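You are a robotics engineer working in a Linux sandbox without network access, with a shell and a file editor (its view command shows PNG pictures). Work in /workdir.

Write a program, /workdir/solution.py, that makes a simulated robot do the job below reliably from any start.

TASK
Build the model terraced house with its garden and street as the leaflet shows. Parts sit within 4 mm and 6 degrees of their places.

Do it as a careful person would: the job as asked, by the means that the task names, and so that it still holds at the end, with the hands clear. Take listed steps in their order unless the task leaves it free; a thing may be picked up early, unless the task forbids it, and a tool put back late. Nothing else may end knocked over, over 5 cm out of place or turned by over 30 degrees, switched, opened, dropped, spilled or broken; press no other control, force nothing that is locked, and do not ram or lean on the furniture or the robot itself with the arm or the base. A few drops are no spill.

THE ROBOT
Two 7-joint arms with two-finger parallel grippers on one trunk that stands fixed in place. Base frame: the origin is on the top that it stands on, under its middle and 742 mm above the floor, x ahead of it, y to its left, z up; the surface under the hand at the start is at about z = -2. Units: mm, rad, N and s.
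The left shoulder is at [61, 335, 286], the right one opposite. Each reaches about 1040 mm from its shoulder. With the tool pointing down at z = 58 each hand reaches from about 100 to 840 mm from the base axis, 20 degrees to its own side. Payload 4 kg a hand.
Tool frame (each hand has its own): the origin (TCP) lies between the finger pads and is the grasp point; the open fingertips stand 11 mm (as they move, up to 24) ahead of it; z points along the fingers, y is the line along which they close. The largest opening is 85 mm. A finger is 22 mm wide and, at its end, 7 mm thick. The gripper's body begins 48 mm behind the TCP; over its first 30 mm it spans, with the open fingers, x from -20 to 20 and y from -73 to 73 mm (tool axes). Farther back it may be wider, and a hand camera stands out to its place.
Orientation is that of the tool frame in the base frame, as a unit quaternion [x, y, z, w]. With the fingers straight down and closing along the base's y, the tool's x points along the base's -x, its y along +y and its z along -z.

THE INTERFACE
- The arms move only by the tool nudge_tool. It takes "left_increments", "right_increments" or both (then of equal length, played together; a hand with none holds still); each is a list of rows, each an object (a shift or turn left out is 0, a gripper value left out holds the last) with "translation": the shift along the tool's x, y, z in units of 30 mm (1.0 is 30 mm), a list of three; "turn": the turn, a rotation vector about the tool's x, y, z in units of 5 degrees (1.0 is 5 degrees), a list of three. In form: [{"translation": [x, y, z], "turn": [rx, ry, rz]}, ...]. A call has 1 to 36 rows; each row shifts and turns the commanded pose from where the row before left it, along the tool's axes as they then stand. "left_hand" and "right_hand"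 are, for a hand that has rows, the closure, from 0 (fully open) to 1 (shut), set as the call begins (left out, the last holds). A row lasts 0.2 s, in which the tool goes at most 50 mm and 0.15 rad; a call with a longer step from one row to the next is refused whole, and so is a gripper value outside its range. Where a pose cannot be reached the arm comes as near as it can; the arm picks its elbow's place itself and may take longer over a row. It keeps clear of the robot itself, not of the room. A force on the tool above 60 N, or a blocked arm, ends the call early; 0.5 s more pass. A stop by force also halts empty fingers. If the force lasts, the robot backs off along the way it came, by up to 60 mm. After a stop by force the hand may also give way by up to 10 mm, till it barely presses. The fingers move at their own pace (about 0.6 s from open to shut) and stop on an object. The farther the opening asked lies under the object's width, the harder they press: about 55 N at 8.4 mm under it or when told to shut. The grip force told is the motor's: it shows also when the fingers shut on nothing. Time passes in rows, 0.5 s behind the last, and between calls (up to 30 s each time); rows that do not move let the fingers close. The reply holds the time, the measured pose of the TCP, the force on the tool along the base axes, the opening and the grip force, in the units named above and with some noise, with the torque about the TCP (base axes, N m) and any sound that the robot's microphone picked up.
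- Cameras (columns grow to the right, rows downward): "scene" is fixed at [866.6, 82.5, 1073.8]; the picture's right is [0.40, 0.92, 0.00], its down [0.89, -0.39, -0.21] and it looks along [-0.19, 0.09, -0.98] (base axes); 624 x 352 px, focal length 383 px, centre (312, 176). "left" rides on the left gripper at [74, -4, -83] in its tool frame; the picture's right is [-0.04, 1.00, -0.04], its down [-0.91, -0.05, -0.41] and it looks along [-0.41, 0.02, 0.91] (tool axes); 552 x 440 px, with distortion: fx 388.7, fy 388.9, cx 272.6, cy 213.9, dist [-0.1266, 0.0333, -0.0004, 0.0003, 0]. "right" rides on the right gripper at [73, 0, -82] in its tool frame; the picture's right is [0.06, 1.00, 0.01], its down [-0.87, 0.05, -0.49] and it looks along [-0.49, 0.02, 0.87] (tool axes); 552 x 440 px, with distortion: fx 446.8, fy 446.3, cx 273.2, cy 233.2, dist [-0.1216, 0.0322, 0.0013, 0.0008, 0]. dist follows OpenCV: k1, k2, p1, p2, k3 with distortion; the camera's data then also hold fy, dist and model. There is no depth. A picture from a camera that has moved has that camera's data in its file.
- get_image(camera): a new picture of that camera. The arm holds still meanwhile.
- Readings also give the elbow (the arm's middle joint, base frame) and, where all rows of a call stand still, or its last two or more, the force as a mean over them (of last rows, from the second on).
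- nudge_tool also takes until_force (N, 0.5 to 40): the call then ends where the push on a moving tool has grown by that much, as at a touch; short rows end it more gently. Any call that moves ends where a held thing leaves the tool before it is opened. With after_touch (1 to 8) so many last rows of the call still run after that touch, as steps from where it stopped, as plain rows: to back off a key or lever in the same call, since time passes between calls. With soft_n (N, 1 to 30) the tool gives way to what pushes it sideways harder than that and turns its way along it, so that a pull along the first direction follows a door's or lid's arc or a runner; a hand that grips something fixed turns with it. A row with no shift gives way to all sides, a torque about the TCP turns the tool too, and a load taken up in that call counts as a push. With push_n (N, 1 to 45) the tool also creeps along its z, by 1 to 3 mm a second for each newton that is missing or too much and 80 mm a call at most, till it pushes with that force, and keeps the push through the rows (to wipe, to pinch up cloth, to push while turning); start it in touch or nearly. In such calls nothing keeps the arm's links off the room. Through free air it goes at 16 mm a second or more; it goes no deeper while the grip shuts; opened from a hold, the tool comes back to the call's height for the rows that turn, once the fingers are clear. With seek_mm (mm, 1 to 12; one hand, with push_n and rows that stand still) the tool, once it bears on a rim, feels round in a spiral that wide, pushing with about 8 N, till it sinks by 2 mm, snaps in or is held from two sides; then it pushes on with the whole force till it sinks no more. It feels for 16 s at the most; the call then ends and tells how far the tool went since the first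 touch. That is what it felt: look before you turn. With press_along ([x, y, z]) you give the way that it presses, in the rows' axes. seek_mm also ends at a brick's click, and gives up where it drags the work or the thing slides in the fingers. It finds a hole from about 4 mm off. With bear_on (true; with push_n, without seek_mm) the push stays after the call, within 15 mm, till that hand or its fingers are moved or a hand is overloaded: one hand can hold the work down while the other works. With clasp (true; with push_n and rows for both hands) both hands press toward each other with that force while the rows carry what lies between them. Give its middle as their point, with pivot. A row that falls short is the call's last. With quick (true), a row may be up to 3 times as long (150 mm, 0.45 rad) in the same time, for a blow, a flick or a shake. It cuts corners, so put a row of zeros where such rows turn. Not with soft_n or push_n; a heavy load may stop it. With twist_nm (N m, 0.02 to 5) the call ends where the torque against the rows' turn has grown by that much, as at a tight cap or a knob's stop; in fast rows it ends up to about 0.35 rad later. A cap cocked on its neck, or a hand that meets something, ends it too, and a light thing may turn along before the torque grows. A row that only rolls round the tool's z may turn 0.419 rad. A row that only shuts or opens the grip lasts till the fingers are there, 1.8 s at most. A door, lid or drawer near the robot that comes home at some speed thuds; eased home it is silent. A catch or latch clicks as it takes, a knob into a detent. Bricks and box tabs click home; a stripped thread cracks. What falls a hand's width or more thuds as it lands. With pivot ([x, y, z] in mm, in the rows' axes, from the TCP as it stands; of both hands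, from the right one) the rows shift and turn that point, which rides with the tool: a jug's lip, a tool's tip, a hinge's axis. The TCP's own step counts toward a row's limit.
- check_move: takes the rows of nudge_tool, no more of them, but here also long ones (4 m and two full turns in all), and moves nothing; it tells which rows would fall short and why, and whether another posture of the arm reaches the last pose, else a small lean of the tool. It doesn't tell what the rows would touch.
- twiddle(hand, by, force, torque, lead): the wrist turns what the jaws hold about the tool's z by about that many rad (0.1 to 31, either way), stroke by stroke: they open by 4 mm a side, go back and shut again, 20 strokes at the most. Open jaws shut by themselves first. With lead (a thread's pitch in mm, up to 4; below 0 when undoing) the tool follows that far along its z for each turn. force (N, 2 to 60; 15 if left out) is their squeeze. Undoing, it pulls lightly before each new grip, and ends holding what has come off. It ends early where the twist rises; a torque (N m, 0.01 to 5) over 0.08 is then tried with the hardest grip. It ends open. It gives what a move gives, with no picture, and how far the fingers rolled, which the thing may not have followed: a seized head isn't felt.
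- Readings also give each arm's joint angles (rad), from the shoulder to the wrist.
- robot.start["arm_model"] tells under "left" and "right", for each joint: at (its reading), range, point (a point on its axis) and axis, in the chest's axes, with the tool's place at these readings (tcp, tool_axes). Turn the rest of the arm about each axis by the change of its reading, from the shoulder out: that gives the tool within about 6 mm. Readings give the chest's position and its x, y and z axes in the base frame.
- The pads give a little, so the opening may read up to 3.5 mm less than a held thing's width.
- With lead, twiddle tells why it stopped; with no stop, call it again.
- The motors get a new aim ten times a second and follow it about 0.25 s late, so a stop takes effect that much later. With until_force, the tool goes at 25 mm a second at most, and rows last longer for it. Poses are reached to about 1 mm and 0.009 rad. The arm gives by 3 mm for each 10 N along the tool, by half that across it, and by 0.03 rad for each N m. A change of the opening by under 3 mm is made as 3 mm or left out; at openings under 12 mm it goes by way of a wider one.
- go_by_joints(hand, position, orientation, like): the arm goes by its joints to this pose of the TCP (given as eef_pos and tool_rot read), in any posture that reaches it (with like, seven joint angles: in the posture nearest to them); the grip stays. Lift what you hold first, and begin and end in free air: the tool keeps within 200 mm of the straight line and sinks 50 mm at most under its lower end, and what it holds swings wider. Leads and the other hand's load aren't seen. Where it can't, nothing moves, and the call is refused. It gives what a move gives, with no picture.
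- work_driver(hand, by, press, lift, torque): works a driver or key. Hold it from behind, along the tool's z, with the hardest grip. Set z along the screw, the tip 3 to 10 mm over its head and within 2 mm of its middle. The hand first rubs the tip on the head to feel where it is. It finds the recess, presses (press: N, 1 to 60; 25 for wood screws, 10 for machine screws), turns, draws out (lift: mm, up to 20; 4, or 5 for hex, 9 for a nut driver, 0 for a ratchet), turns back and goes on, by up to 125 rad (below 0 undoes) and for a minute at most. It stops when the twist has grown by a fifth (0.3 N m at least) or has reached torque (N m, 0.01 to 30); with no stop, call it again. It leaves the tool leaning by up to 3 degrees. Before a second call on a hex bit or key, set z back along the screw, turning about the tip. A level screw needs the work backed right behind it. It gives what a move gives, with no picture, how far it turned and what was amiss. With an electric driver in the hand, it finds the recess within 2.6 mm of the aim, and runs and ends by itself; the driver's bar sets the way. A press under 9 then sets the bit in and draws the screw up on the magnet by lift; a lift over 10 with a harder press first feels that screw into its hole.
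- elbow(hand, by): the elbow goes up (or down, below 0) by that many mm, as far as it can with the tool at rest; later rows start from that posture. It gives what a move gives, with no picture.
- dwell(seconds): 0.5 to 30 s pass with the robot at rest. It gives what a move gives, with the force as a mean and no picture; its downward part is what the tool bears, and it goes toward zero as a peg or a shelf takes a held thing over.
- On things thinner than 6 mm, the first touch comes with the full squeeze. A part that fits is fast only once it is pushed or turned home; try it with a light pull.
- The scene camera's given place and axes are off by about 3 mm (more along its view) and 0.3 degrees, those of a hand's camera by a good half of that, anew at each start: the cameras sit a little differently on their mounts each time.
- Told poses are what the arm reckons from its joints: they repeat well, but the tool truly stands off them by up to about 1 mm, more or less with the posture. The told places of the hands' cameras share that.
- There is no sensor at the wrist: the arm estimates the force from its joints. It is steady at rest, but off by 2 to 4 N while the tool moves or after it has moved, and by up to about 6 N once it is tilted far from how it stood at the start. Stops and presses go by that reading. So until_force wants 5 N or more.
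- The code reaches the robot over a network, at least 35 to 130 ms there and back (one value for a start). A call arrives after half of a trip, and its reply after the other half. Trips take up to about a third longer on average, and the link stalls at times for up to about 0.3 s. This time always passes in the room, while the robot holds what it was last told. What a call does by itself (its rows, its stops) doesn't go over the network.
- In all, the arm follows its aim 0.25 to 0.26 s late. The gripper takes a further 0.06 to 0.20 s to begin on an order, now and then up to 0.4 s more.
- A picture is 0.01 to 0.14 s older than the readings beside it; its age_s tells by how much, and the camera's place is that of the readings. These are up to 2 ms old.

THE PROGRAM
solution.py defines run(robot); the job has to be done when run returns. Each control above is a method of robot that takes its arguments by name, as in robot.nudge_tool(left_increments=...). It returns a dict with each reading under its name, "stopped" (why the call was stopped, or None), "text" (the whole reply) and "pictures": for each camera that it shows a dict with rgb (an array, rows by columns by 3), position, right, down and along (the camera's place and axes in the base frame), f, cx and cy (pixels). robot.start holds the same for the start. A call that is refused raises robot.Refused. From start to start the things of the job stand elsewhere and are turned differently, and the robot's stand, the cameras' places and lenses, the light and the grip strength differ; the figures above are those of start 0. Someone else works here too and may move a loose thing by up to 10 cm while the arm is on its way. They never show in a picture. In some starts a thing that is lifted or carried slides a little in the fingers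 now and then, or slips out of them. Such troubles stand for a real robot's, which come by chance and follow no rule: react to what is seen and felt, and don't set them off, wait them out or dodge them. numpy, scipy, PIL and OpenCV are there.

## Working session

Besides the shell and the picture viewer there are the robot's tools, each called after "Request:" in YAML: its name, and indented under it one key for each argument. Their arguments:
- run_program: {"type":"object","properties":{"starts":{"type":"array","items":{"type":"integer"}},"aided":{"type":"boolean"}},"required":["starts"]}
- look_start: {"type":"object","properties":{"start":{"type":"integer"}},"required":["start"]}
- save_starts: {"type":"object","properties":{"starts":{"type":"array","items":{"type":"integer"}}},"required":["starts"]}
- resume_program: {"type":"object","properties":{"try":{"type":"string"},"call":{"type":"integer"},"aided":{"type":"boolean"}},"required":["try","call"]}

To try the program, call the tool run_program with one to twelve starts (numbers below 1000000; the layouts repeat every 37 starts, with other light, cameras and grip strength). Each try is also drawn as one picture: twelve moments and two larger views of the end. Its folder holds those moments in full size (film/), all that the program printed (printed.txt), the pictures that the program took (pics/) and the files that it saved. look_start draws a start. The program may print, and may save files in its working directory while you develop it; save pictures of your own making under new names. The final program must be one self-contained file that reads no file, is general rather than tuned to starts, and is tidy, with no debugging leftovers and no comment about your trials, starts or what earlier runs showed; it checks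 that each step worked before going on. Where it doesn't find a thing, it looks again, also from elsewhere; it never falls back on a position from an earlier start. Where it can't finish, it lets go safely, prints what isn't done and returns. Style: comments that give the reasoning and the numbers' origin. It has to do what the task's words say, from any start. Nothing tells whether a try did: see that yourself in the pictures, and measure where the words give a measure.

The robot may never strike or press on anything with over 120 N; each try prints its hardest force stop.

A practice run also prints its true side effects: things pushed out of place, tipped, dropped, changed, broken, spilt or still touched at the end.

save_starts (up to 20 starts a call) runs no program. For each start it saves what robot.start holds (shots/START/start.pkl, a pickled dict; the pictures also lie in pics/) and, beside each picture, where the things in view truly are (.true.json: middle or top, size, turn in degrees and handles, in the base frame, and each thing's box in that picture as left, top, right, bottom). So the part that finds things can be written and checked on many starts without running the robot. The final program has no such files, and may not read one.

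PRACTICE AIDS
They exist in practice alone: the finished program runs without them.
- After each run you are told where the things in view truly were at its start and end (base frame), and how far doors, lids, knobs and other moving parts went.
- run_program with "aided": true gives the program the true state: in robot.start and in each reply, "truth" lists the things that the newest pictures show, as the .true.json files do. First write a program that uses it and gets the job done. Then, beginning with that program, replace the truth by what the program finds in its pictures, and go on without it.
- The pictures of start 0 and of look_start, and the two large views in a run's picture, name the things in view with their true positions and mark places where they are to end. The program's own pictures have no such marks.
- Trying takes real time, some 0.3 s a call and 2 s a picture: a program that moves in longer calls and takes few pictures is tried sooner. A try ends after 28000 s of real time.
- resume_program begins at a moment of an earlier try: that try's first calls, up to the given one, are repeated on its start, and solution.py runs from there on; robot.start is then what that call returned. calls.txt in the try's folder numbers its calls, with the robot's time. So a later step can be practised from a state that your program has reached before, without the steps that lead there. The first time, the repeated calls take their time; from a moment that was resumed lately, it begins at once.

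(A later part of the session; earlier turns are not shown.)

```bash
cd /workdir && cat src/04_search.py src/05_arms.py
```

```text
# ---------------------------------------------------------------------------------------------
# Searching: many poses of a shape are compared with the pictures at once
# ---------------------------------------------------------------------------------------------

def tally(shape, trials, view, blur, edges, spots, stress=np.float32(1)):
    """For each trial pose: the sums of edge agreement, edge weight, colour likeness and colour weight
    over those of the given edge samples and spots that face the camera and fall in the picture."""
    local = (inv(view.pose)[:3].astype(np.float32) @ trials.astype(np.float32)).transpose(1, 0, 2)
    eyes = np.column_stack([-np.einsum("inj,in->nj", local[..., :3], local[..., 3]),
                            (local[..., 0] ** 2).sum(0)])
    local = np.ascontiguousarray(local)

    def columns(vectors, last):
        return np.vstack([vectors.T, np.ones(len(vectors)) * last]).astype(np.float32)

    def facing(points, normals):
        return eyes @ columns(normals, -(points * normals).sum(1))

    def project(points):
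        x, y, depth = local @ columns(points, 1)
        near = 1 / np.maximum(depth, 1)
        x, y = x * near, y * near
        u, v = (np.clip(side * np.float32(view.f) + np.float32(middle + 0.5), 0, int(size) - 1).astype(np.int32)
                for side, middle, size in zip((x, y), view.centre, view.size))
        return x, y, near, v * int(view.size[0]) + u

    x, y, near, pixel = project(shape.points[edges])
    first, second = (facing(shape.points[edges], shape.sides[edges, k]) > 0 for k in (0, 1))
    dx, dy, dz = local @ columns(shape.steps[edges], 0)
    dx, dy = dx - x * dz, dy - y * dz
    square, field = dx * dx + dy * dy + 1e-9, view.edges[blur][pixel]
    weight = np.sqrt(square) * near * (view.clear[pixel] & ((first ^ second) | first & shape.sharp[edges]))
    # An edge between two faces in view may well be faint, so the outline counts double.
    weight *= stress + stress * (first ^ second)
    agreement = (field.real * (dx * dx - dy * dy) + field.imag * 2 * dx * dy) / square
    _, _, near, pixel = project(shape.spots[spots])
    area = np.maximum(facing(shape.spots[spots], shape.spot_normals[spots]), 0) * near * near * view.clear[pixel]
    likeness = LIKENESS[shape.spot_colours[spots], view.tones[pixel]]
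    return np.array([(agreement * weight).sum(1), weight.sum(1), (likeness * area).sum(1), area.sum(1)])


def merit(shape, sums, edge_count, spot_count):
    """Edge agreement times colour likeness, from 0 to 1; less for a pose that is barely in view."""
    unseen = 0.04 / 300                                  # as if 4% more samples, 300 mm off, disagreed
    edges = sums[0] / (sums[1] + unseen * edge_count * length(shape.steps[:50]).mean())
    return np.maximum(edges, 0.01) * sums[2] / (sums[3] + unseen * spot_count / 2)


class Match:
    """Judges poses near a thing's present one, by those of its samples that nothing hides there."""

    def __init__(self, thing, views, others, count=150):
        self.shape, self.samples = thing.shape, []
        edges = np.arange(min(len(self.shape.points), 12 * count))
        spots = np.arange(min(len(self.shape.spots), 2 * count))
        self.counts = len(edges), len(spots)
        for view in views:
            eye = apply(inv(thing.pose), view.eye)
            # Faces seen nearly edge-on may turn either way within the search.
            slant = (self.shape.sides[edges] * unit(eye - self.shape.points[edges])[:, None]).sum(2)
            drawn = edges[(slant.max(1) > 0) & (self.shape.sharp[edges] | (slant.min(1) < 0.1))]
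            turned_to = spots[(self.shape.spot_normals[spots] * (eye - self.shape.spots[spots])).sum(1) > 0]
            shown = view.shows(thing, apply(thing.pose, np.vstack([self.shape.points[drawn],
                                                                   self.shape.spots[turned_to]])), others)
            if shown.any():
                drawn, turned_to = drawn[shown[:len(drawn)]], turned_to[shown[len(drawn):]]
                self.samples.append((view, drawn, turned_to, self.stress(thing, view, drawn)))

    @staticmethod
    def stress(thing, view, edges):
        """Any long line matches most of a slender outline, so its few crosswise edges count more."""
        _, normals, lengths = view.edge_lines(apply(thing.pose, thing.shape.points[edges]),
                                              rotate(thing.pose, thing.shape.steps[edges]))
        amounts, ways = np.linalg.eigh(normals.T @ (normals * lengths[:, None]))
        stress = 1 + (normals @ ways[:, 0]) ** 2 * np.clip(0.6 * amounts[1] / (amounts[0] + 1e-6) - 1, 0, 8)
        return (stress * lengths.sum() / (stress @ lengths + 1e-6)).astype(np.float32)

    def sums(self, trials, blur):
        return sum((tally(self.shape, trials, view, blur, *samples) for view, *samples in self.samples),
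                   np.zeros((4, len(trials))))

    def __call__(self, trials, blur=SHARP):
        return merit(self.shape, self.sums(trials, blur), *self.counts)


def likelihood(thing, views, others, blur=SOFT):
    return Match(thing, views, others)(thing.pose[None], blur)[0]


def search(thing, views, others, play, blurs=(SOFT, SOFT, SHARP, SHARP), count=120):
    """Moves a thing to the best of many random poses within the play, closing in round by round."""
    match, random = Match(thing, views, others), np.random.default_rng(0)
    best, spread = np.zeros((1, 7)), 1.0
    for blur in blurs:
        steps = np.vstack([best, best[random.integers(len(best), size=count)]
                           + random.normal(size=(count, 7)) * play.spread * spread])
        changes = poses(steps[:, :3], steps[:, 3:6])
        changes[:, :3, :3] *= 1 + steps[:, 6, None, None]
        trials = play.axes @ changes @ (inv(play.axes) @ thing.pose)
        merits = match(trials, blur)
        order = np.argsort(-merits)
        best, spread = steps[order[:5]], spread * 0.55
    thing.pose = trials[order[0]]
    return merits[order[0]]


def sweep(shape, views, places, attitudes, blur=SOFT, wanted=12, middle_shows=True):
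    """The likeliest poses, three at most for one spot, out of every attitude at every place.

    Places whose middle has none of the shape's colours drop out first. The rest are judged by a
    few samples, the best eighth of them by more, and so on.
    """
    colours = np.unique(shape.spot_colours)
    middles = places + (attitudes[:, :3] @ np.r_[shape.middle, 1]).mean(0)
    pixels = [np.clip(view.project(middles)[0].round().astype(int), 0, view.size - 1) @ (1, view.size[0])
              for view in views]
    covered = np.array([view.clear[pixel] for view, pixel in zip(views, pixels)])
    alike = np.array([LIKENESS[colours[:, None], view.tones[pixel]].max(0) for view, pixel in zip(views, pixels)])
    likely = np.flatnonzero(covered.any(0) & ((alike * covered).sum(0) >= 0.3 * middle_shows * covered.sum(0)))
    place, attitude = np.repeat(likely, len(attitudes)), np.tile(np.arange(len(attitudes)), len(likely))

    def trials(which):
        matrices = attitudes[attitude[which]]
        matrices[:, :3, 3] += places[place[which]]
        return matrices

    # Few samples go further when they are such as can be seen from above.
    up = shape.sides @ attitudes[0, 2, :3]
    edges = np.flatnonzero((up.max(1) > -0.1) & (shape.sharp | (up.min(1) < 0.4)))
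    spots = np.flatnonzero(shape.spot_normals @ attitudes[0, 2, :3] > -0.1)
    smooth = 1 / (0.12 + shape.sharp[edges].mean())      # of a smooth surface's edges few are outline
    for count in (16, 48, 150):
        if count < 150 and len(place) < 150000 / count:
            continue
        some_edges, some_spots = edges[:int(count * smooth)], spots[:count // 2 + 6]
        sums = np.zeros((4, len(place)))
        for view, cover in zip(views, covered):
            seen = np.flatnonzero(cover[place])
            for which in np.array_split(seen, 1 + len(seen) * len(some_edges) // 40000):
                sums[:, which] += tally(shape, trials(which), view, blur, some_edges, some_spots)
        order = np.argsort(-merit(shape, sums, len(some_edges), len(some_spots)))[:max(len(place) // 8, 1500)]
        place, attitude = place[order], attitude[order]
    found, rest = [], trials(slice(None))
    rivals = np.zeros(len(rest))
    while len(rest) and len(found) < wanted:
        found.append(rest[0])
        offsets = apply(inv(rest[0]), rest[:, :3] @ np.r_[shape.middle, 1]) - shape.middle
        apart = length(offsets) + shape.radius * np.abs(rest - rest[0])[:, :3, :3].max((1, 2))
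        rivals += (np.abs(offsets) < shape.high - shape.middle + 6).all(1)
        keep = (apart > 8 + shape.radius / 6) & (rivals < 3)
        rest, rivals = rest[keep], rivals[keep]
    return found


def spun(shape, attitude, span, step):
    """An attitude, set on z = 0 with its middle over the origin, at headings `step` mm apart at its rim."""
    corners = rotate(attitude, shape.corners - shape.middle)
    standing = pose(-corners[:, 2].min() * Z) @ attitude @ pose(-shape.middle)
    count = max(1, round(span * length(corners[:, :2]).max() / step))
    return poses(np.zeros(3), np.outer(np.arange(count) * span / count, Z)) @ standing


def toppled(shape, down):
    """The attitude in which a shape comes to rest once it has fallen toward one of its own directions."""
    planes = Solid(shape.corners, None).planes
    for _ in range(4):
        down = planes[np.argmin(-(planes @ np.r_[shape.middle, 1]) / np.maximum(planes[:, :3] @ down, 1e-6)), :3]
    return pose(turn=Rotation.align_vectors(-Z, down)[0].as_rotvec())


def lattice(half_x, half_y, step):
    return np.array(list(itertools.product(np.arange(-half_x, half_x, step), np.arange(-half_y, half_y, step), [0.0])))


# ---------------------------------------------------------------------------------------------
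# The arms
# ---------------------------------------------------------------------------------------------

class Mishap(Exception):
    """A step has gone wrong; it can be tried again after a fresh look."""


def line(start, end, step=40.0, laps=0):
    """Poses, a row apart, along a straight line. The tool's z swings the shortest way while the
    tool rolls about it, with `laps` full turns added."""
    axis = np.cross(start[:3, 2], end[:3, 2])
    swing = unit(axis) * np.arctan2(length(axis), start[:3, 2] @ end[:3, 2])
    roll = turn_between(pose(turn=swing) @ start, end) @ end[:3, 2] + 2 * np.pi * laps
    shift = end[:3, 3] - start[:3, 3]
    count = int(np.ceil(max(length(shift) / step, np.hypot(length(swing), roll) / 0.14, 1)))
    shares = np.arange(1, count + 1)[:, None] / count
    path = poses(np.zeros(3), shares * swing) @ start @ poses(np.zeros(3), shares * roll * Z)
    path[:, :3, 3] = start[:3, 3] + shares * shift
    return list(path)


def pointing(position, z_axis, x_hint):
    """The pose with this z axis whose x axis is nearest to the hint."""
    y_axis = unit(np.cross(z_axis, x_hint))
    return frame(position, np.cross(y_axis, unit(z_axis)), y_axis, unit(z_axis))


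class Arm:
    """One arm: its readings, its kinematics, its camera and what it holds."""

    def __init__(self, side, start):
        self.side, told = side, start["arm_model"][side]
        chest = frame(start["chest position"], *start["chest axes"])
        self.zero, self.limits = np.array(told["at"]), np.array(told["range"]).T
        self.points, self.axes = apply(chest, told["point"]), unit(rotate(chest, told["axis"]))
        self.tool = squared(chest @ frame(told["tcp"], *told["tool_axes"]))
        self.shoulder, self.wrist = self.points[1], apply(inv(self.tool), self.points[5])
        bones = length(np.diff(self.points[[1, 3, 5]], axis=0))
        self.span = bones.sum() - 12                     # the elbow stays bent by some 20 degrees
        self.links = [Shape([(turned([(52, -45), (52, bone + 45)], sides=8), "white")], pitch=50) for bone in bones]
        # At rest the elbow is up, the wrist in the middle of its range, the hand high on its own side.
        self.rest = np.array([0.3 * np.sign(self.shoulder[1] * self.axes[0, 2]), 0.3, 0, 1.42, 0, 1.42, 0])
        self.home = self.forward(self.rest)[0]
        self.mount = inv(self.tool) @ View(start["pictures"][side]).pose
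        self.aside = 560.0                               # how far out to the side its joints may go
        self.load = None                                 # the part held
        self.grip = self.hold = None                     # its pose in the tool frame: as planned, as measured
        self.read(start)

    def read(self, reply):
        turn = Rotation.from_quat(reply[self.side + "_tool_rot"]).as_rotvec()
        self.pose = pose(reply[self.side + "_eef_pos"], turn)
        self.joints = np.array(reply[self.side + "_joint angles"])
        self.width, self.force = reply[self.side + "_width"], np.array(reply[self.side + "_ft_force"])

    def forward(self, joints):
        """The tool's pose, a point on each joint's axis, and those axes."""
        turns = poses(np.zeros(3), self.axes * (joints - self.zero)[:, None])
        turns[:, :3, 3] = self.points - (turns[:, :3, :3] @ self.points[..., None])[..., 0]
        chain = np.array(list(itertools.accumulate(turns, np.matmul)))
        points, axes = (chain[:, :3, :3] @ np.dstack([self.points, self.axes])).transpose(2, 0, 1)
        return chain[-1] @ self.tool, points + chain[:, :3, 3], axes

    def stretch(self, tools):
        """By how much the wrist would lie beyond the arm's span; negative within it."""
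        return length(tools[..., :3, :3] @ self.wrist + tools[..., :3, 3] - self.shoulder) - self.span

    def follow(self, joints, path):
        """The joint angles along a path, or None where the arm cannot follow it. Like the robot, this
        changes the angles as little as it can."""
        if self.stretch(np.array(path)).max() > 2:
            return None
        postures = []
        for target in path:
            for _ in range(8):
                tool, points, axes = self.forward(joints)
                miss = np.r_[(target - tool)[:3, 3] / 1000, turn_between(tool, target)]
                rates = np.vstack([np.cross(axes, tool[:3, 3] - points).T / 1000, axes.T])
                joints = joints + rates.T @ np.linalg.solve(rates @ rates.T + 1e-5 * np.eye(6), miss)
                if length(miss) < 0.01:
                    break
            spare = min((joints - self.limits[0]).min(), (self.limits[1] - joints).min())
            if length(miss) >= 0.01 or spare < 0.05 or np.abs(points[:, 1]).max() > self.aside:
                return None
            postures.append(joints)
        return postures

    def postures(self, tools):
        """The joint angles at these poses when the arm comes to them from rest, or None."""
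        for laps in (0, 1, -1):
            path = [self.within_reach(tool) for tool in line(self.home, tools[0], laps=laps)[2::3]] + tools
            postures = self.follow(self.rest, path)
            if postures:
                return np.array(postures[-len(tools):])
        return None

    def strain(self, tools, things):
        """A cost for how near the joints are to their limits at these poses; infinite if the arm cannot
        get there or would touch a thing with its links."""
        postures = self.postures(tools)
        if postures is None or any(link.gap(things, 25) < 20 for link in self.body(tools[-1], postures[-1])[1:3]):
            return np.inf
        return (max(0.4 - np.minimum(postures - self.limits[0], self.limits[1] - postures).min(), 0) / 0.3) ** 2

    def hand(self, tool=None, width=None):
        return Thing("hand", hand_shape(round(self.width if width is None else width)),
                     self.pose if tool is None else tool)

    def body(self, tool=None, joints=None):
        """The hand, the two long links and the load, now or at another pose."""
        hand = self.hand(tool)
        ends = self.forward(self.joints if joints is None else joints)[1][[1, 3, 5]]
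        links = [Thing("link", link, pointing(a, b - a, Y)) for link, a, b in zip(self.links, ends, ends[1:])]
        return [hand, *links] + ([self.load.at(hand.pose @ self.hold)] if self.load else [])

    def unload(self):
        """Notes that the load is no longer held, and returns it."""
        part, self.load = self.load, None
        part.pose = self.pose @ self.hold
        return part

    def within_reach(self, tool):
        """The pose, drawn level toward the shoulder as far as the arm's span needs."""
        inward = pose(5 * unit((self.shoulder - tool[:3, 3]) * (1, 1, 0)))
        for _ in range(80):
            tool = inward @ tool if self.stretch(tool) > -5 else tool
        return tool

    def trim_camera(self, view):
        """Corrects the camera's told place, which is off by up to 4 mm, by where it sees the pads."""
        # The told axes are a little off too. At rest the hand faces the other way than at the start, and
        # the mean of the two tellings is better than either.
        self.mount[:3, :3] = (pose(turn=turn_between(self.mount, inv(self.pose) @ view.told) / 2) @ self.mount)[:3, :3]
        pads, view.hands, view.pose = Thing("pads", pads_shape(self.width), self.pose), [], self.pose @ self.mount
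        search(pads, [view], [], Play([], self.pose, 2, 0), (BROAD, BROAD, SOFT, SOFT, SHARP, SHARP), 300)
        fit([pads], [view], [Play([pads], self.pose, 2, 0)], reaches=(3, 2, 2, 1.5))
        self.mount = inv(pads.pose) @ view.pose

    def looking(self, eye, target, heading):
        """The tool pose that puts the camera at `eye`, with the target a little above the picture's
        middle (clear of the fingers) and the picture's top toward `heading`."""
        camera = pointing(eye, target - eye, np.cross(target - eye, heading)) @ pose(turn=-4 * DEG * X)
        return camera @ inv(self.mount)


class Rig:
    """Both arms, moving among the things that are known."""

    ROOM = 14.0                                          # mm kept clear on the way
    CEILING = 115.0                                      # clears any loose part, wherever it may have been put

    def __init__(self, robot):
        self.robot, self.things = robot, []
        self.arms = self.left, self.right = Arm("left", robot.start), Arm("right", robot.start)

    def other(self, arm):
        return self.left if arm is self.right else self.right

    def obstacles(self, *but):
        return [thing for thing in self.things if thing not in (*but, self.left.load, self.right.load)]

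    def note(self, reply):
        for arm in self.arms:
            arm.read(reply)
        return reply["stopped"]

    def picture(self, arm=None):
        """A new view from an arm's camera, or from the scene camera."""
        camera = arm.side if arm else "scene"
        view = View(self.robot.get_image(camera=camera)["pictures"][camera])
        if arm:
            view.arm, view.pose = arm, arm.pose @ arm.mount
            view.hands = [arm.hand(), *self.other(arm).body()[:3]]
        else:
            view.hands = [*self.left.body()[:3], *self.right.body()[:3]]
        return view

    def move(self, arm, path, **options):
        """Takes the tool through the poses, a row each. Returns why it stopped early, or None."""
        steps = [inv(a) @ b for a, b in zip([arm.pose, *path], path)]
        rows = [{"translation": (step[:3, 3] / 30).tolist(),
                 "turn": (turn_between(np.eye(4), step) / (5 * DEG)).tolist()} for step in steps]
        for first in range(0, len(rows), 36):
            stopped = self.note(self.robot.nudge_tool(**{arm.side + "_increments": rows[first:first + 36]}, **options))
            if arm.load and (arm.width < 1.5 or "left the tool" in (stopped or "")):
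                raise Mishap(f"the {arm.unload().name} has slipped out")
            if stopped:
                return stopped
        return None

    def settle(self, arm, goal):
        """Takes the tool to a pose nearby as exactly as it goes, which is to about half a millimetre. On each
        base axis the arm saves up steps of under 1 mm or half a degree, so it goes by a pose aside on all."""
        if not near(arm.pose, goal, 4, 2):
            self.move(arm, line(arm.pose, goal, 6) + [goal])
        for _ in range(4):
            turn = turn_between(arm.pose, goal)
            askew = np.abs(turn).max() > 0.3 * DEG
            if length((arm.pose - goal)[:3, 3] * (1, 1, 0.4)) < 0.55 and not askew:
                return
            end = about(goal, -turn * (not askew))
            aside = pose((2.3, 2.3, 2.3)) @ about(end, np.full(3, 1.1 * DEG * askew))
            self.move(arm, [aside, aside, end, end, end])

    def set_width(self, arm, width):
        self.move(arm, [arm.pose], **{arm.side + "_hand": float(np.clip(1 - width / WIDEST, 0, 1))})

    def room(self, arm, tool, joints):
        """The narrowest gap, up to ROOM, between an arm, with its load, and the things and the other arm."""
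        things, partner, gap = self.obstacles(), self.other(arm).body(), self.ROOM
        for piece in arm.body(tool, joints):
            # The robot's own guard keeps the arms farther apart than they need be.
            gap = piece.gap(partner, piece.gap(things, gap) + 15) - 15
        return gap

    def way_out(self, arm, tool, joints):
        """The nearest pose with room all round that a straight line reaches without closing in on anything."""
        here = self.room(arm, tool, joints)
        ways = [Z, -tool[:3, 2], *unit(ring(1, 1, sides=8)[1:]), *unit(ring(1, 0.3, sides=8)[1:])]
        for distance, way in itertools.product((0, 15, 30, 55, 90, 140, 200), ways):
            out = pose(distance * way) @ tool
            if (arm.stretch(out) < 0 and self.room(arm, out, joints) >= self.ROOM
                    and all(self.room(arm, step, joints) > min(here, 4) - 0.7 for step in line(tool, out, 7))):
                return out
        return None

    def route(self, arm, goal):
        """A clear path to a pose: slowly out of and into tight spots and, in between, straight or else up,
        across and down, as low as will do."""
        arrival = arm.postures([goal])
        if arrival is None or self.room(arm, goal, arrival[0]) < 1:
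            return None
        first, last = self.way_out(arm, arm.pose, arm.joints), self.way_out(arm, goal, arrival[0])
        if first is None or last is None:
            return None
        ways, lowest = [[first, last]], max(first[2, 3], last[2, 3])
        for height, upright in itertools.product(np.arange(lowest, max(lowest + 60, 430), 50), (False, True)):
            ends = [pointing(end[:3, 3], -Z, end[:3, 0]) if upright else end for end in (first, last)]
            ways.append([arm.within_reach(raised(end, height - end[2, 3])) for end in ends])

        def leg(start, end, step=40, laps=0):
            # The arm follows late and cuts corners, so the path rests for a row at each.
            return line(start, end, step, laps) + [end] if laps or not near(start, end, 0.1, 0.1) else []

        def clear(tool, joints):
            afield = min(length((tool - end)[:2, 3]) for end in (first, last)) > 60
            low = min(piece.corners[:, 2].min() for piece in arm.body(tool, joints)) < self.CEILING
            return not (afield and low) and self.room(arm, tool, joints) > self.ROOM - 2

        for (up, over), laps in itertools.product(ways, (0, 1, -1)):
            out, across = leg(arm.pose, first, 12), [first] + leg(first, up) + leg(up, over, laps=laps) + leg(over, last, 30)
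            path = out + across + leg(last, goal, 10)
            postures = arm.follow(arm.joints, path)
            if postures:
                checks = [(tool, joints) for a, b, joints in zip(across, across[1:], postures[len(out) + 1:])
                          for tool in line(a, b, 14)]
                if all(clear(tool, joints) for tool, joints in checks[::4] + checks):
                    return path
        return None

    def travel(self, arm, goal):
        """Takes the tool to a pose by a clear path. Says whether it got there."""
        path = self.route(arm, goal)
        if not path:
            return False
        # Rows are steps from the pose as read, so errors add up: the last stretch starts from a new reading.
        far = max([0] + [i for i, tool in enumerate(path[:-1]) if tool is path[i - 1]])
        return not any(self.move(arm, part) for part in (path[:far + 1], path[far + 1:])) and near(arm.pose, goal, 4, 2)

    def straighten(self, arm):
        """Goes to the rest posture by the joints, out of whatever posture the arm is in."""
        self.note(self.robot.go_by_joints(hand=arm.side, position=arm.home[:3, 3].tolist(), like=arm.rest.tolist(),
                                          orientation=Rotation.from_matrix(arm.home[:3, :3]).as_quat().tolist()))

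    def park(self, arm):
        """Takes an arm to rest. Its elbow wanders over many moves, and is put back here."""
        parked = near(arm.pose, arm.home, 10, 3) or self.travel(arm, arm.home)
        if parked and np.abs(arm.joints - arm.rest).max() > 0.3:
            self.straighten(arm)
        return parked

    def clear_away(self):
        """Takes both arms to rest. One that finds no clear way feels its way upward first."""
        for _ in range(6):
            stuck = [arm for arm in 2 * self.arms if not self.park(arm)]
            for arm in [arm for arm in self.arms if stuck.count(arm) == 2]:
                if arm.pose[2, 3] > 330:
                    self.straighten(arm)
                else:
                    self.move(arm, line(arm.pose, arm.within_reach(raised(arm.pose, 70)), 5), until_force=8)

    def go(self, arm, goal):
        """Takes the tool to a pose; where there is no way, first the other arm goes to rest, then this one."""
        if not (self.travel(arm, goal) or self.park(self.other(arm)) and self.travel(arm, goal)
                or self.park(arm) and self.travel(arm, goal)):
            dump(self, "route", arm=arm.side, goal=goal)  # DEV
            raise Mishap(f"there is no clear way for the {arm.side} arm")

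    def look_down(self, arm, target, height):
        """A view of a point from above; the camera leans from the robot's side where it has to."""
        outward = unit((target - arm.shoulder) * (1, 1, 0))
        for _ in range(2):
            for back, higher in itertools.product((0, 50, 100, 160, 230), (0, 60, 120)):
                eye = target + (height + higher) * Z - back * outward
                if self.travel(arm, arm.looking(eye, target, X + outward * back / 50)):
                    self.move(arm, [arm.pose])
                    return self.picture(arm)
            self.park(self.other(arm))
        return None
```

```bash
cd /workdir && cat src/06_finder.py
```

```text
# ---------------------------------------------------------------------------------------------
# Finding the things
# ---------------------------------------------------------------------------------------------

class Unfinished(Exception):
    """Something stands in the way of the job that the program cannot put right."""


# How many of each part the kit holds, and how well such a part usually matches its model. Large
# things are looked for first, so that none is taken for a smaller one.
KIT = {"roof": (1, 0.55), "long wall": (4, 0.65), "plain wall": (4, 0.6), "bay window": (1, 0.75),
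       "bay roof": (1, 0.65), "railing": (2, 0.55), "pillar box": (1, 0.6), "stack": (1, 0.7), "path": (1, 0.6),
       "tree": (1, 0.5), "lamp": (1, 0.38), "pot": (2, 0.6)}
LONG_WALLS = ("door wall", "yard wall", "window wall", "window wall")
FOUND, SURE = 0.62, 0.85                                 # of the usual match; chance gives up to half


def usual_match(name):
    return KIT.get(name, KIT["long wall"])[1]


def fallen_attitudes(name):
    """How a part may have fallen. A wall may come to lean at any angle on whatever is beside it."""
    if name.endswith("wall"):
        return [pose(turn=side * angle * DEG * X) for angle in (90, 78, 65, 50, 35, 18)
                for side in ((1, -1) if name in ONE_WAY else (1,))]
    return [toppled(model(name, 1.0), down) for down in ((X,) if name in ROUND else (X, -X, Y, -Y))]


class Table(Rig):
    """The arms and what is known of the things on the table."""

    def __init__(self, robot):
        super().__init__(robot)
        self.scale = 0.96                                # the middle of the kit's sizes, till measured
        self.plot = self.mat = self.leaflet = None
        self.missing = []                                # kinds of parts that are not found at present
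        self.built = {}                                  # each part in its place, and the thing it sits on

    def find_large(self, name, view, middle, half_sides, step):
        """Roughly finds the plot, the mat or the leaflet in the scene camera's view."""
        shape = model(name, 1.0 if name == "leaflet" else self.scale)
        trials = sweep(shape, [view], lattice(*half_sides, step) + middle, spun(shape, np.eye(4), period(name), 1.4 * step),
                       SOFT if step < 10 else BROAD, wanted=8, middle_shows=name == "leaflet")
        found = [Thing(name, shape, where) for where in trials]
        for thing in found:
            play = Play([], thing.pose, (6, 6, 3), (0, 0, 1.5), 0.02 * (name != "leaflet"))
            thing.merit = search(thing, [view], self.things, play, (BROAD, SOFT, SOFT, SHARP, SHARP))
        self.things.append(max(found, key=lambda thing: thing.merit))
        return self.things[-1]

    def lay_out(self, view):
        self.things = []
        self.plot = self.find_large("plot", view, 550 * X, (280, 450), 8)
        beside = self.plot.pose[:3, 3] * (1, 1, 0)
        self.mat = self.find_large("bare mat", view, beside - MAT_HEIGHT * Z, (160, 300), 12)
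        self.leaflet = self.find_large("leaflet", view, beside - 300 * X - MAT_HEIGHT * Z, (220, 450), 12)
        for arm in self.arms:    # the table ends about 100 mm past the mat, and furniture stands close beside it
            arm.aside = max(arm.aside, np.sign(arm.shoulder[1]) * self.mat.middle[1] + self.mat.shape.high[0] + 100)

    def measure_kit(self, views):
        """Fits the plot, the mat and the leaflet to the hands' views. The plot gives the kit's size."""
        plot, mat, leaflet = self.plot, self.mat, self.leaflet
        rounds = (BROAD, BROAD, SOFT, SOFT, SHARP, SHARP)
        for spread in (1.0, 0.3):
            search(plot, views, [], Play([], plot.pose, 7 * spread, (0, 0, spread), 0.015 * spread), rounds, 250)
        # The pads have fixed where each camera sits; it may yet be turned a little about them.
        mounts = [Play([view for view in views if view.arm is arm], inv(arm.mount), 0, (0.02, 0.02, 0.15), own=True)
                  for arm in self.arms]
        fit([plot], views, [Play([plot], plot.pose, 3, (0, 0, 1), 0.02)]
            + mounts + [Play([view], view.pose, 0.2, 0.02) for view in views], reaches=(3, 2, 2, 1.5))
        for arm, mount in zip(self.arms, mounts):
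            arm.mount = arm.mount @ mount.change
        self.scale = round(self.scale * length(plot.pose[:3, 0]), 4)
        for thing in (plot, mat):
            thing.shape, thing.pose = model(thing.name, self.scale), squared(thing.pose)
        mat.pose[2, 3] = plot.corners[:, 2].min()
        leaflet.pose[2, 3] = mat.corners[:, 2].min()
        for spread in (1.0, 0.3):
            search(mat, views, [plot], Play([], mat.pose, (8 * spread, 8 * spread, 0), (0, 0, spread)), rounds)
            search(leaflet, views, [plot], Play([], leaflet.pose, (15 * spread, 40 * spread, 0), (0, 0, 4 * spread)),
                   rounds, 300)
        mat.name, mat.shape = "mat", model("mat", self.scale)
        mat.pose = max(mat.pose, mat.pose @ pose(turn=np.pi * Z), key=lambda way: likelihood(mat.at(way), views, [plot]))
        search(mat, views, [plot], Play([], mat.pose, (1.5, 1.5, 0), (0, 0, 0.2)))
        self.things.append(Thing("table", Shape([(box(900, 900, (-30, 0)), "wood")], pitch=100), leaflet.pose.copy()))

    @staticmethod
    def past_rim(points, board):
        """How far points lie outside the mat or the plot, seen from above; negative on it."""
        return (np.abs(apply(inv(board.pose), points)) - board.shape.high)[..., :2].max(-1)

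    def on_ground(self, points):
        """The points on the plot, the mat or the table that lie under these."""
        points = np.array(points, float)
        points[..., 2] = np.select([self.past_rim(points, board) < 0 for board in (self.plot, self.mat)],
                                   [self.plot.pose[2, 3], self.mat.pose[2, 3]], self.leaflet.pose[2, 3])
        return points

    def may_tilt(self, thing):
        """Whether a part has fallen, or hangs so far over the mat's rim that it tips."""
        return (thing.pose[2, 2] < np.cos(3 * DEG)
                or self.past_rim(thing.corners, self.mat).min() < 1 and self.past_rim(thing.middle, self.mat) > -2)

    def resting_play(self, thing, mm):
        """The play of a part on the ground."""
        tilts, turn = self.may_tilt(thing), mm / thing.shape.radius / DEG
        return Play([thing], pose(thing.middle), (mm, mm, mm if tilts else 0.4), (turn * tilts, turn * tilts, turn))

    def set_on_ground(self, thing):
        """Puts right what the pictures leave open: a part neither floats nor sinks in."""
        points = apply(thing.pose, thing.shape.cage)
        off_rims = np.min([np.abs(self.past_rim(points, board)) for board in (self.plot, self.mat)], axis=0) > 2
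        sunk = (self.on_ground(points) - points)[off_rims, 2]
        if len(sunk) and (sunk.max() > 0 or not self.may_tilt(thing)):
            thing.pose = raised(thing.pose, sunk.max())

    def candidates(self, name, views, places, attitudes, wanted):
        """Likely poses for a part, best first, that none of the other things has taken."""
        shape, others, found = model(name, self.scale), self.obstacles(), []
        for other in others:
            local = apply(inv(other.pose), places + 5 * Z)
            inside = ((local > other.shape.low) & (local < other.shape.high)).all(1)
            inside[inside] = other.shape.outside(local[inside]) < -1
            places = places[~inside]
        for attitude in attitudes:
            span = period(name) if attitude[2, 2] > 0.999 else 2 * np.pi
            found += [Thing(name, shape, where) for where in
                      sweep(shape, views, places, spun(shape, attitude, span, 5), wanted=wanted)]
        for thing in found:
            thing.merit = search(thing, self.showing(thing, views), others, self.resting_play(thing, 2), (SOFT,) * 3, 60)
        return sorted(found, key=lambda thing: -thing.merit)

    @staticmethod
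    def showing(thing, views, count=5):
        """The nearest views that have a thing in them."""
        views = [view for view in views if view.covers(np.vstack([thing.corners, thing.middle])).any()]
        return sorted(views, key=lambda view: length(view.eye - thing.middle))[:count]

    def judge(self, thing, views, *but):
        """Notes and returns how well a thing matches the views, given what else stands around."""
        match = Match(thing, self.showing(thing, views), self.obstacles(thing, *but))
        thing.merit = (match(thing.pose[None], SHARP)[0] + match(thing.pose[None], SOFT)[0]) / 2 / usual_match(thing.name)
        return thing.merit

    def refine(self, thing, views):
        others, views = self.obstacles(thing), self.showing(thing, views)
        # A long part matches fairly well all along its length, so that way is searched most widely.
        sliding = (thing.shape.high - thing.shape.low) * 0.1 * (np.abs(thing.pose[2, :3]) < 0.3)
        search(thing, views, others, Play([], thing.pose, sliding, 0), (SOFT, SOFT, SHARP), 60)
        search(thing, views, others, self.resting_play(thing, 1.5))
        fit([thing], views, [self.resting_play(thing, 1.5)], others, (3, 2, 2))
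        return self.judge(thing, views)

    def free(self, thing, *but):
        return not any(thing.overlaps(other) for other in self.obstacles(*but) if other.name not in ("mat", "table"))

    def best_of(self, found, views):
        """The candidate that matches best once refined. Only those that stand a chance are refined."""
        found = [thing for thing in found if self.free(thing)]
        best = None
        for thing in sorted(found, key=lambda thing: -thing.merit):
            if best and thing.merit < best.merit - 0.08:
                break
            (self.judge if thing.refined else self.refine)(thing, views)
            thing.refined = True
            if self.free(thing) and not (best and best.merit > thing.merit):
                best = thing
        return best

    def find_parts(self, views, places, fallen):
        """Looks at these places for the parts that are missing: standing or, if allowed, lying or leaning."""
        places = self.on_ground(places)
        for name in [name for name in KIT if name in self.missing]:
            count = self.missing.count(name)
            found, lying = self.candidates(name, views, places, [np.eye(4)], 4 + 7 * count), None
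            for _ in range(count):
                best = self.best_of(found + (lying or []), views)
                if fallen and lying is None and not (best and best.merit > SURE):
                    lying = self.candidates(name, views, places, fallen_attitudes(name), 2 + 3 * count)
                    best = self.best_of(found + lying, views)
                log("  find", name, best and (best.middle, best.pose[2, :3], round(best.merit, 2)))
                if best and best.merit > FOUND:
                    self.set_on_ground(best)
                    self.things.append(best)
                    self.missing.remove(name)

    def tell_walls_apart(self, views):
        """Names the long walls, and finds the door wall's front, by where their panes are."""
        walls = [thing for thing in self.things if thing.name == "long wall"]

        def evidence(wall, name, turn):
            # Against any wall and in any light, a pane's log(blue / red) is higher by 0.3 or more.
            # This is how much of that ratio's variance such panes would explain.
            named, total = Thing(name, model(name, self.scale), wall.pose @ pose(turn=turn * Z)), 0.0
            shape, spots = named.shape, apply(named.pose, named.shape.spots)
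            for view in views:
                area = (rotate(named.pose, shape.spot_normals * Y) * unit(view.eye - spots)).sum(1)
                shown = (area > 0.05) & view.shows(named, spots, self.obstacles(wall))
                if shown.sum() > 20:
                    u, v = view.project(spots[shown])[0].round().astype(int).T
                    blue = np.log(view.rgb[v, u] + 10.0) @ (-1, 0, 1)
                    panes = 0.3 * (shape.spot_colours[shown] == list(COLOURS).index("glass"))
                    total += area[shown].sum() * (blue.var() - (blue - panes).var())
            return total, turn

        readings = [{name: max(evidence(wall, name, turn) for turn in (0, np.pi)) for name in set(LONG_WALLS)}
                    for wall in walls]
        log("walls", [np.array([r[n][0] for n in LONG_WALLS[:3]]) for r in readings])
        unnamed = Counter(LONG_WALLS) - Counter(thing.name for thing in self.things)
        names = max(itertools.permutations(unnamed.elements()),
                    key=lambda names: sum(reading[name][0] for reading, name in zip(readings, names)))
        for wall, reading, name in zip(walls, readings, names):
            wall.name, wall.shape = name, model(name, self.scale)
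            wall.pose = wall.pose @ pose(turn=reading[name][1] * Z)

    def look_over(self, wider):
        """Views of the whole mat in three staggered rows, so that no line of sight repeats."""
        views = []
        for arm in (self.right, self.left):
            ways = np.sign(apply(inv(self.mat.pose), arm.shoulder + 2 * Y * arm.shoulder))    # to this arm's corner
            for x, y in ((430, 160), (260, 170), (90, 150), (130, 0), (300, 20), (450, 10),
                         (410, -130), (240, -120), (70, -135)):
                views.append(self.look_down(arm, apply(self.mat.pose, ways * (x, y, 0) * (1 + wider)), 335 * (1 + wider)))
            self.park(arm)
        return [view for view in views if view]

    def survey(self):
        """Finds the plot, the mat, the leaflet and every part."""
        for arm in (self.right, self.left):
            self.straighten(arm)
            self.set_width(arm, 50)
            arm.trim_camera(self.picture(arm))
            self.set_width(arm, WIDEST)
        for wider in (0, 0.1, 0.2):
            self.lay_out(self.picture())
            views = self.look_over(wider)
            self.measure_kit(views)
            self.missing = [name for name, (count, _) in KIT.items() for _ in range(count)]
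            self.find_parts(views, apply(self.mat.pose, lattice(*(self.mat.shape.high[:2] + 100 + 400 * wider), 4)), wider > 0)
            log("survey", self.scale, self.missing, [(t.name, t.pose[:3, 3], round(likelihood(t, views, self.things[:3]), 2)) for t in self.things[:3]])
            if not self.missing:
                break
        self.tell_walls_apart(views)

    def loose(self):
        return [thing for thing in self.obstacles(*self.built) if thing.name in (*KIT, *LONG_WALLS)]

    def nearer_arm(self, point):
        return min(self.arms, key=lambda arm: length(arm.shoulder - point) + 1000 * bool(arm.load))

    def review(self, arm, part, lost=False):
        """Looks at a part and its neighbours afresh, and finds again those that have moved, or the part
        itself if it is lost. Says whether all was as thought."""
        view, gone = self.look_down(arm, self.on_ground(part.middle), 290), [part] * lost
        for thing in self.loose() if view else ():
            whole = len(view.outline(thing, self.obstacles())[0]) / len(view.outline(thing, None)[0])
            if thing not in gone and whole > (0.4 if thing is part else 0.85):
                trial = thing.at(thing.pose)
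                search(trial, [view], self.obstacles(thing), Play([], trial.pose, (1, 1, 0.3), 0), (SOFT, SHARP), 30)
                if self.judge(trial, [view], thing) < (FOUND if thing is part else 0.75 * FOUND):
                    gone.append(thing)
                if thing is part or trial.merit < 0.7: log("  review", thing.name, round(whole, 2), round(trial.merit, 2), (trial.pose - thing.pose)[:3, 3], view.n)  # DEV
        if gone:
            self.find_again(gone)
        return not gone

    def find_again(self, gone):
        """Looks for things round about where they last were, then farther afield."""
        for thing in gone:
            self.things.remove(thing)
            self.missing.append(thing.name if thing.name in KIT else "long wall")
        known, spots = list(self.things), self.on_ground([thing.middle for thing in gone])
        centre = (spots.min(0) + spots.max(0)) / 2
        for radius in length(spots - centre).max() + np.array([125, 200]):
            if self.missing:
                targets = centre + ring(radius * 0.55, 0, sides=5)[:-1]
                views = [self.look_down(self.nearer_arm(centre), target, 260 + radius / 2) for target in targets]
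                views, places = [view for view in views if view], lattice(radius, radius, 4)
                self.find_parts(views, centre + places[length(places) < radius], True)
                self.tell_walls_apart(views)
        if self.missing:
            self.find_anywhere()
        # A lying wall looks much the same either way up, but its foot has stayed near where it stood.
        feet = np.array([thing.pose[:2, 3] for thing in gone])
        for wall in [thing for thing in self.loose() if thing not in known and thing.name.endswith("wall")]:
            upended = wall.pose @ pose(2 * wall.shape.middle, np.pi * Y)
            wall.pose = min(wall.pose, upended, key=lambda way: length(feet - way[:2, 3]).min() + 2 * way[2, 3])

    def find_anywhere(self):
        """Looks all over the mat, and around it, for the parts that are missing."""
        views = self.look_over(0.1)
        self.find_parts(views, apply(self.mat.pose, lattice(*(self.mat.shape.high[:2] + 160), 4)), True)
        self.tell_walls_apart(views)
```

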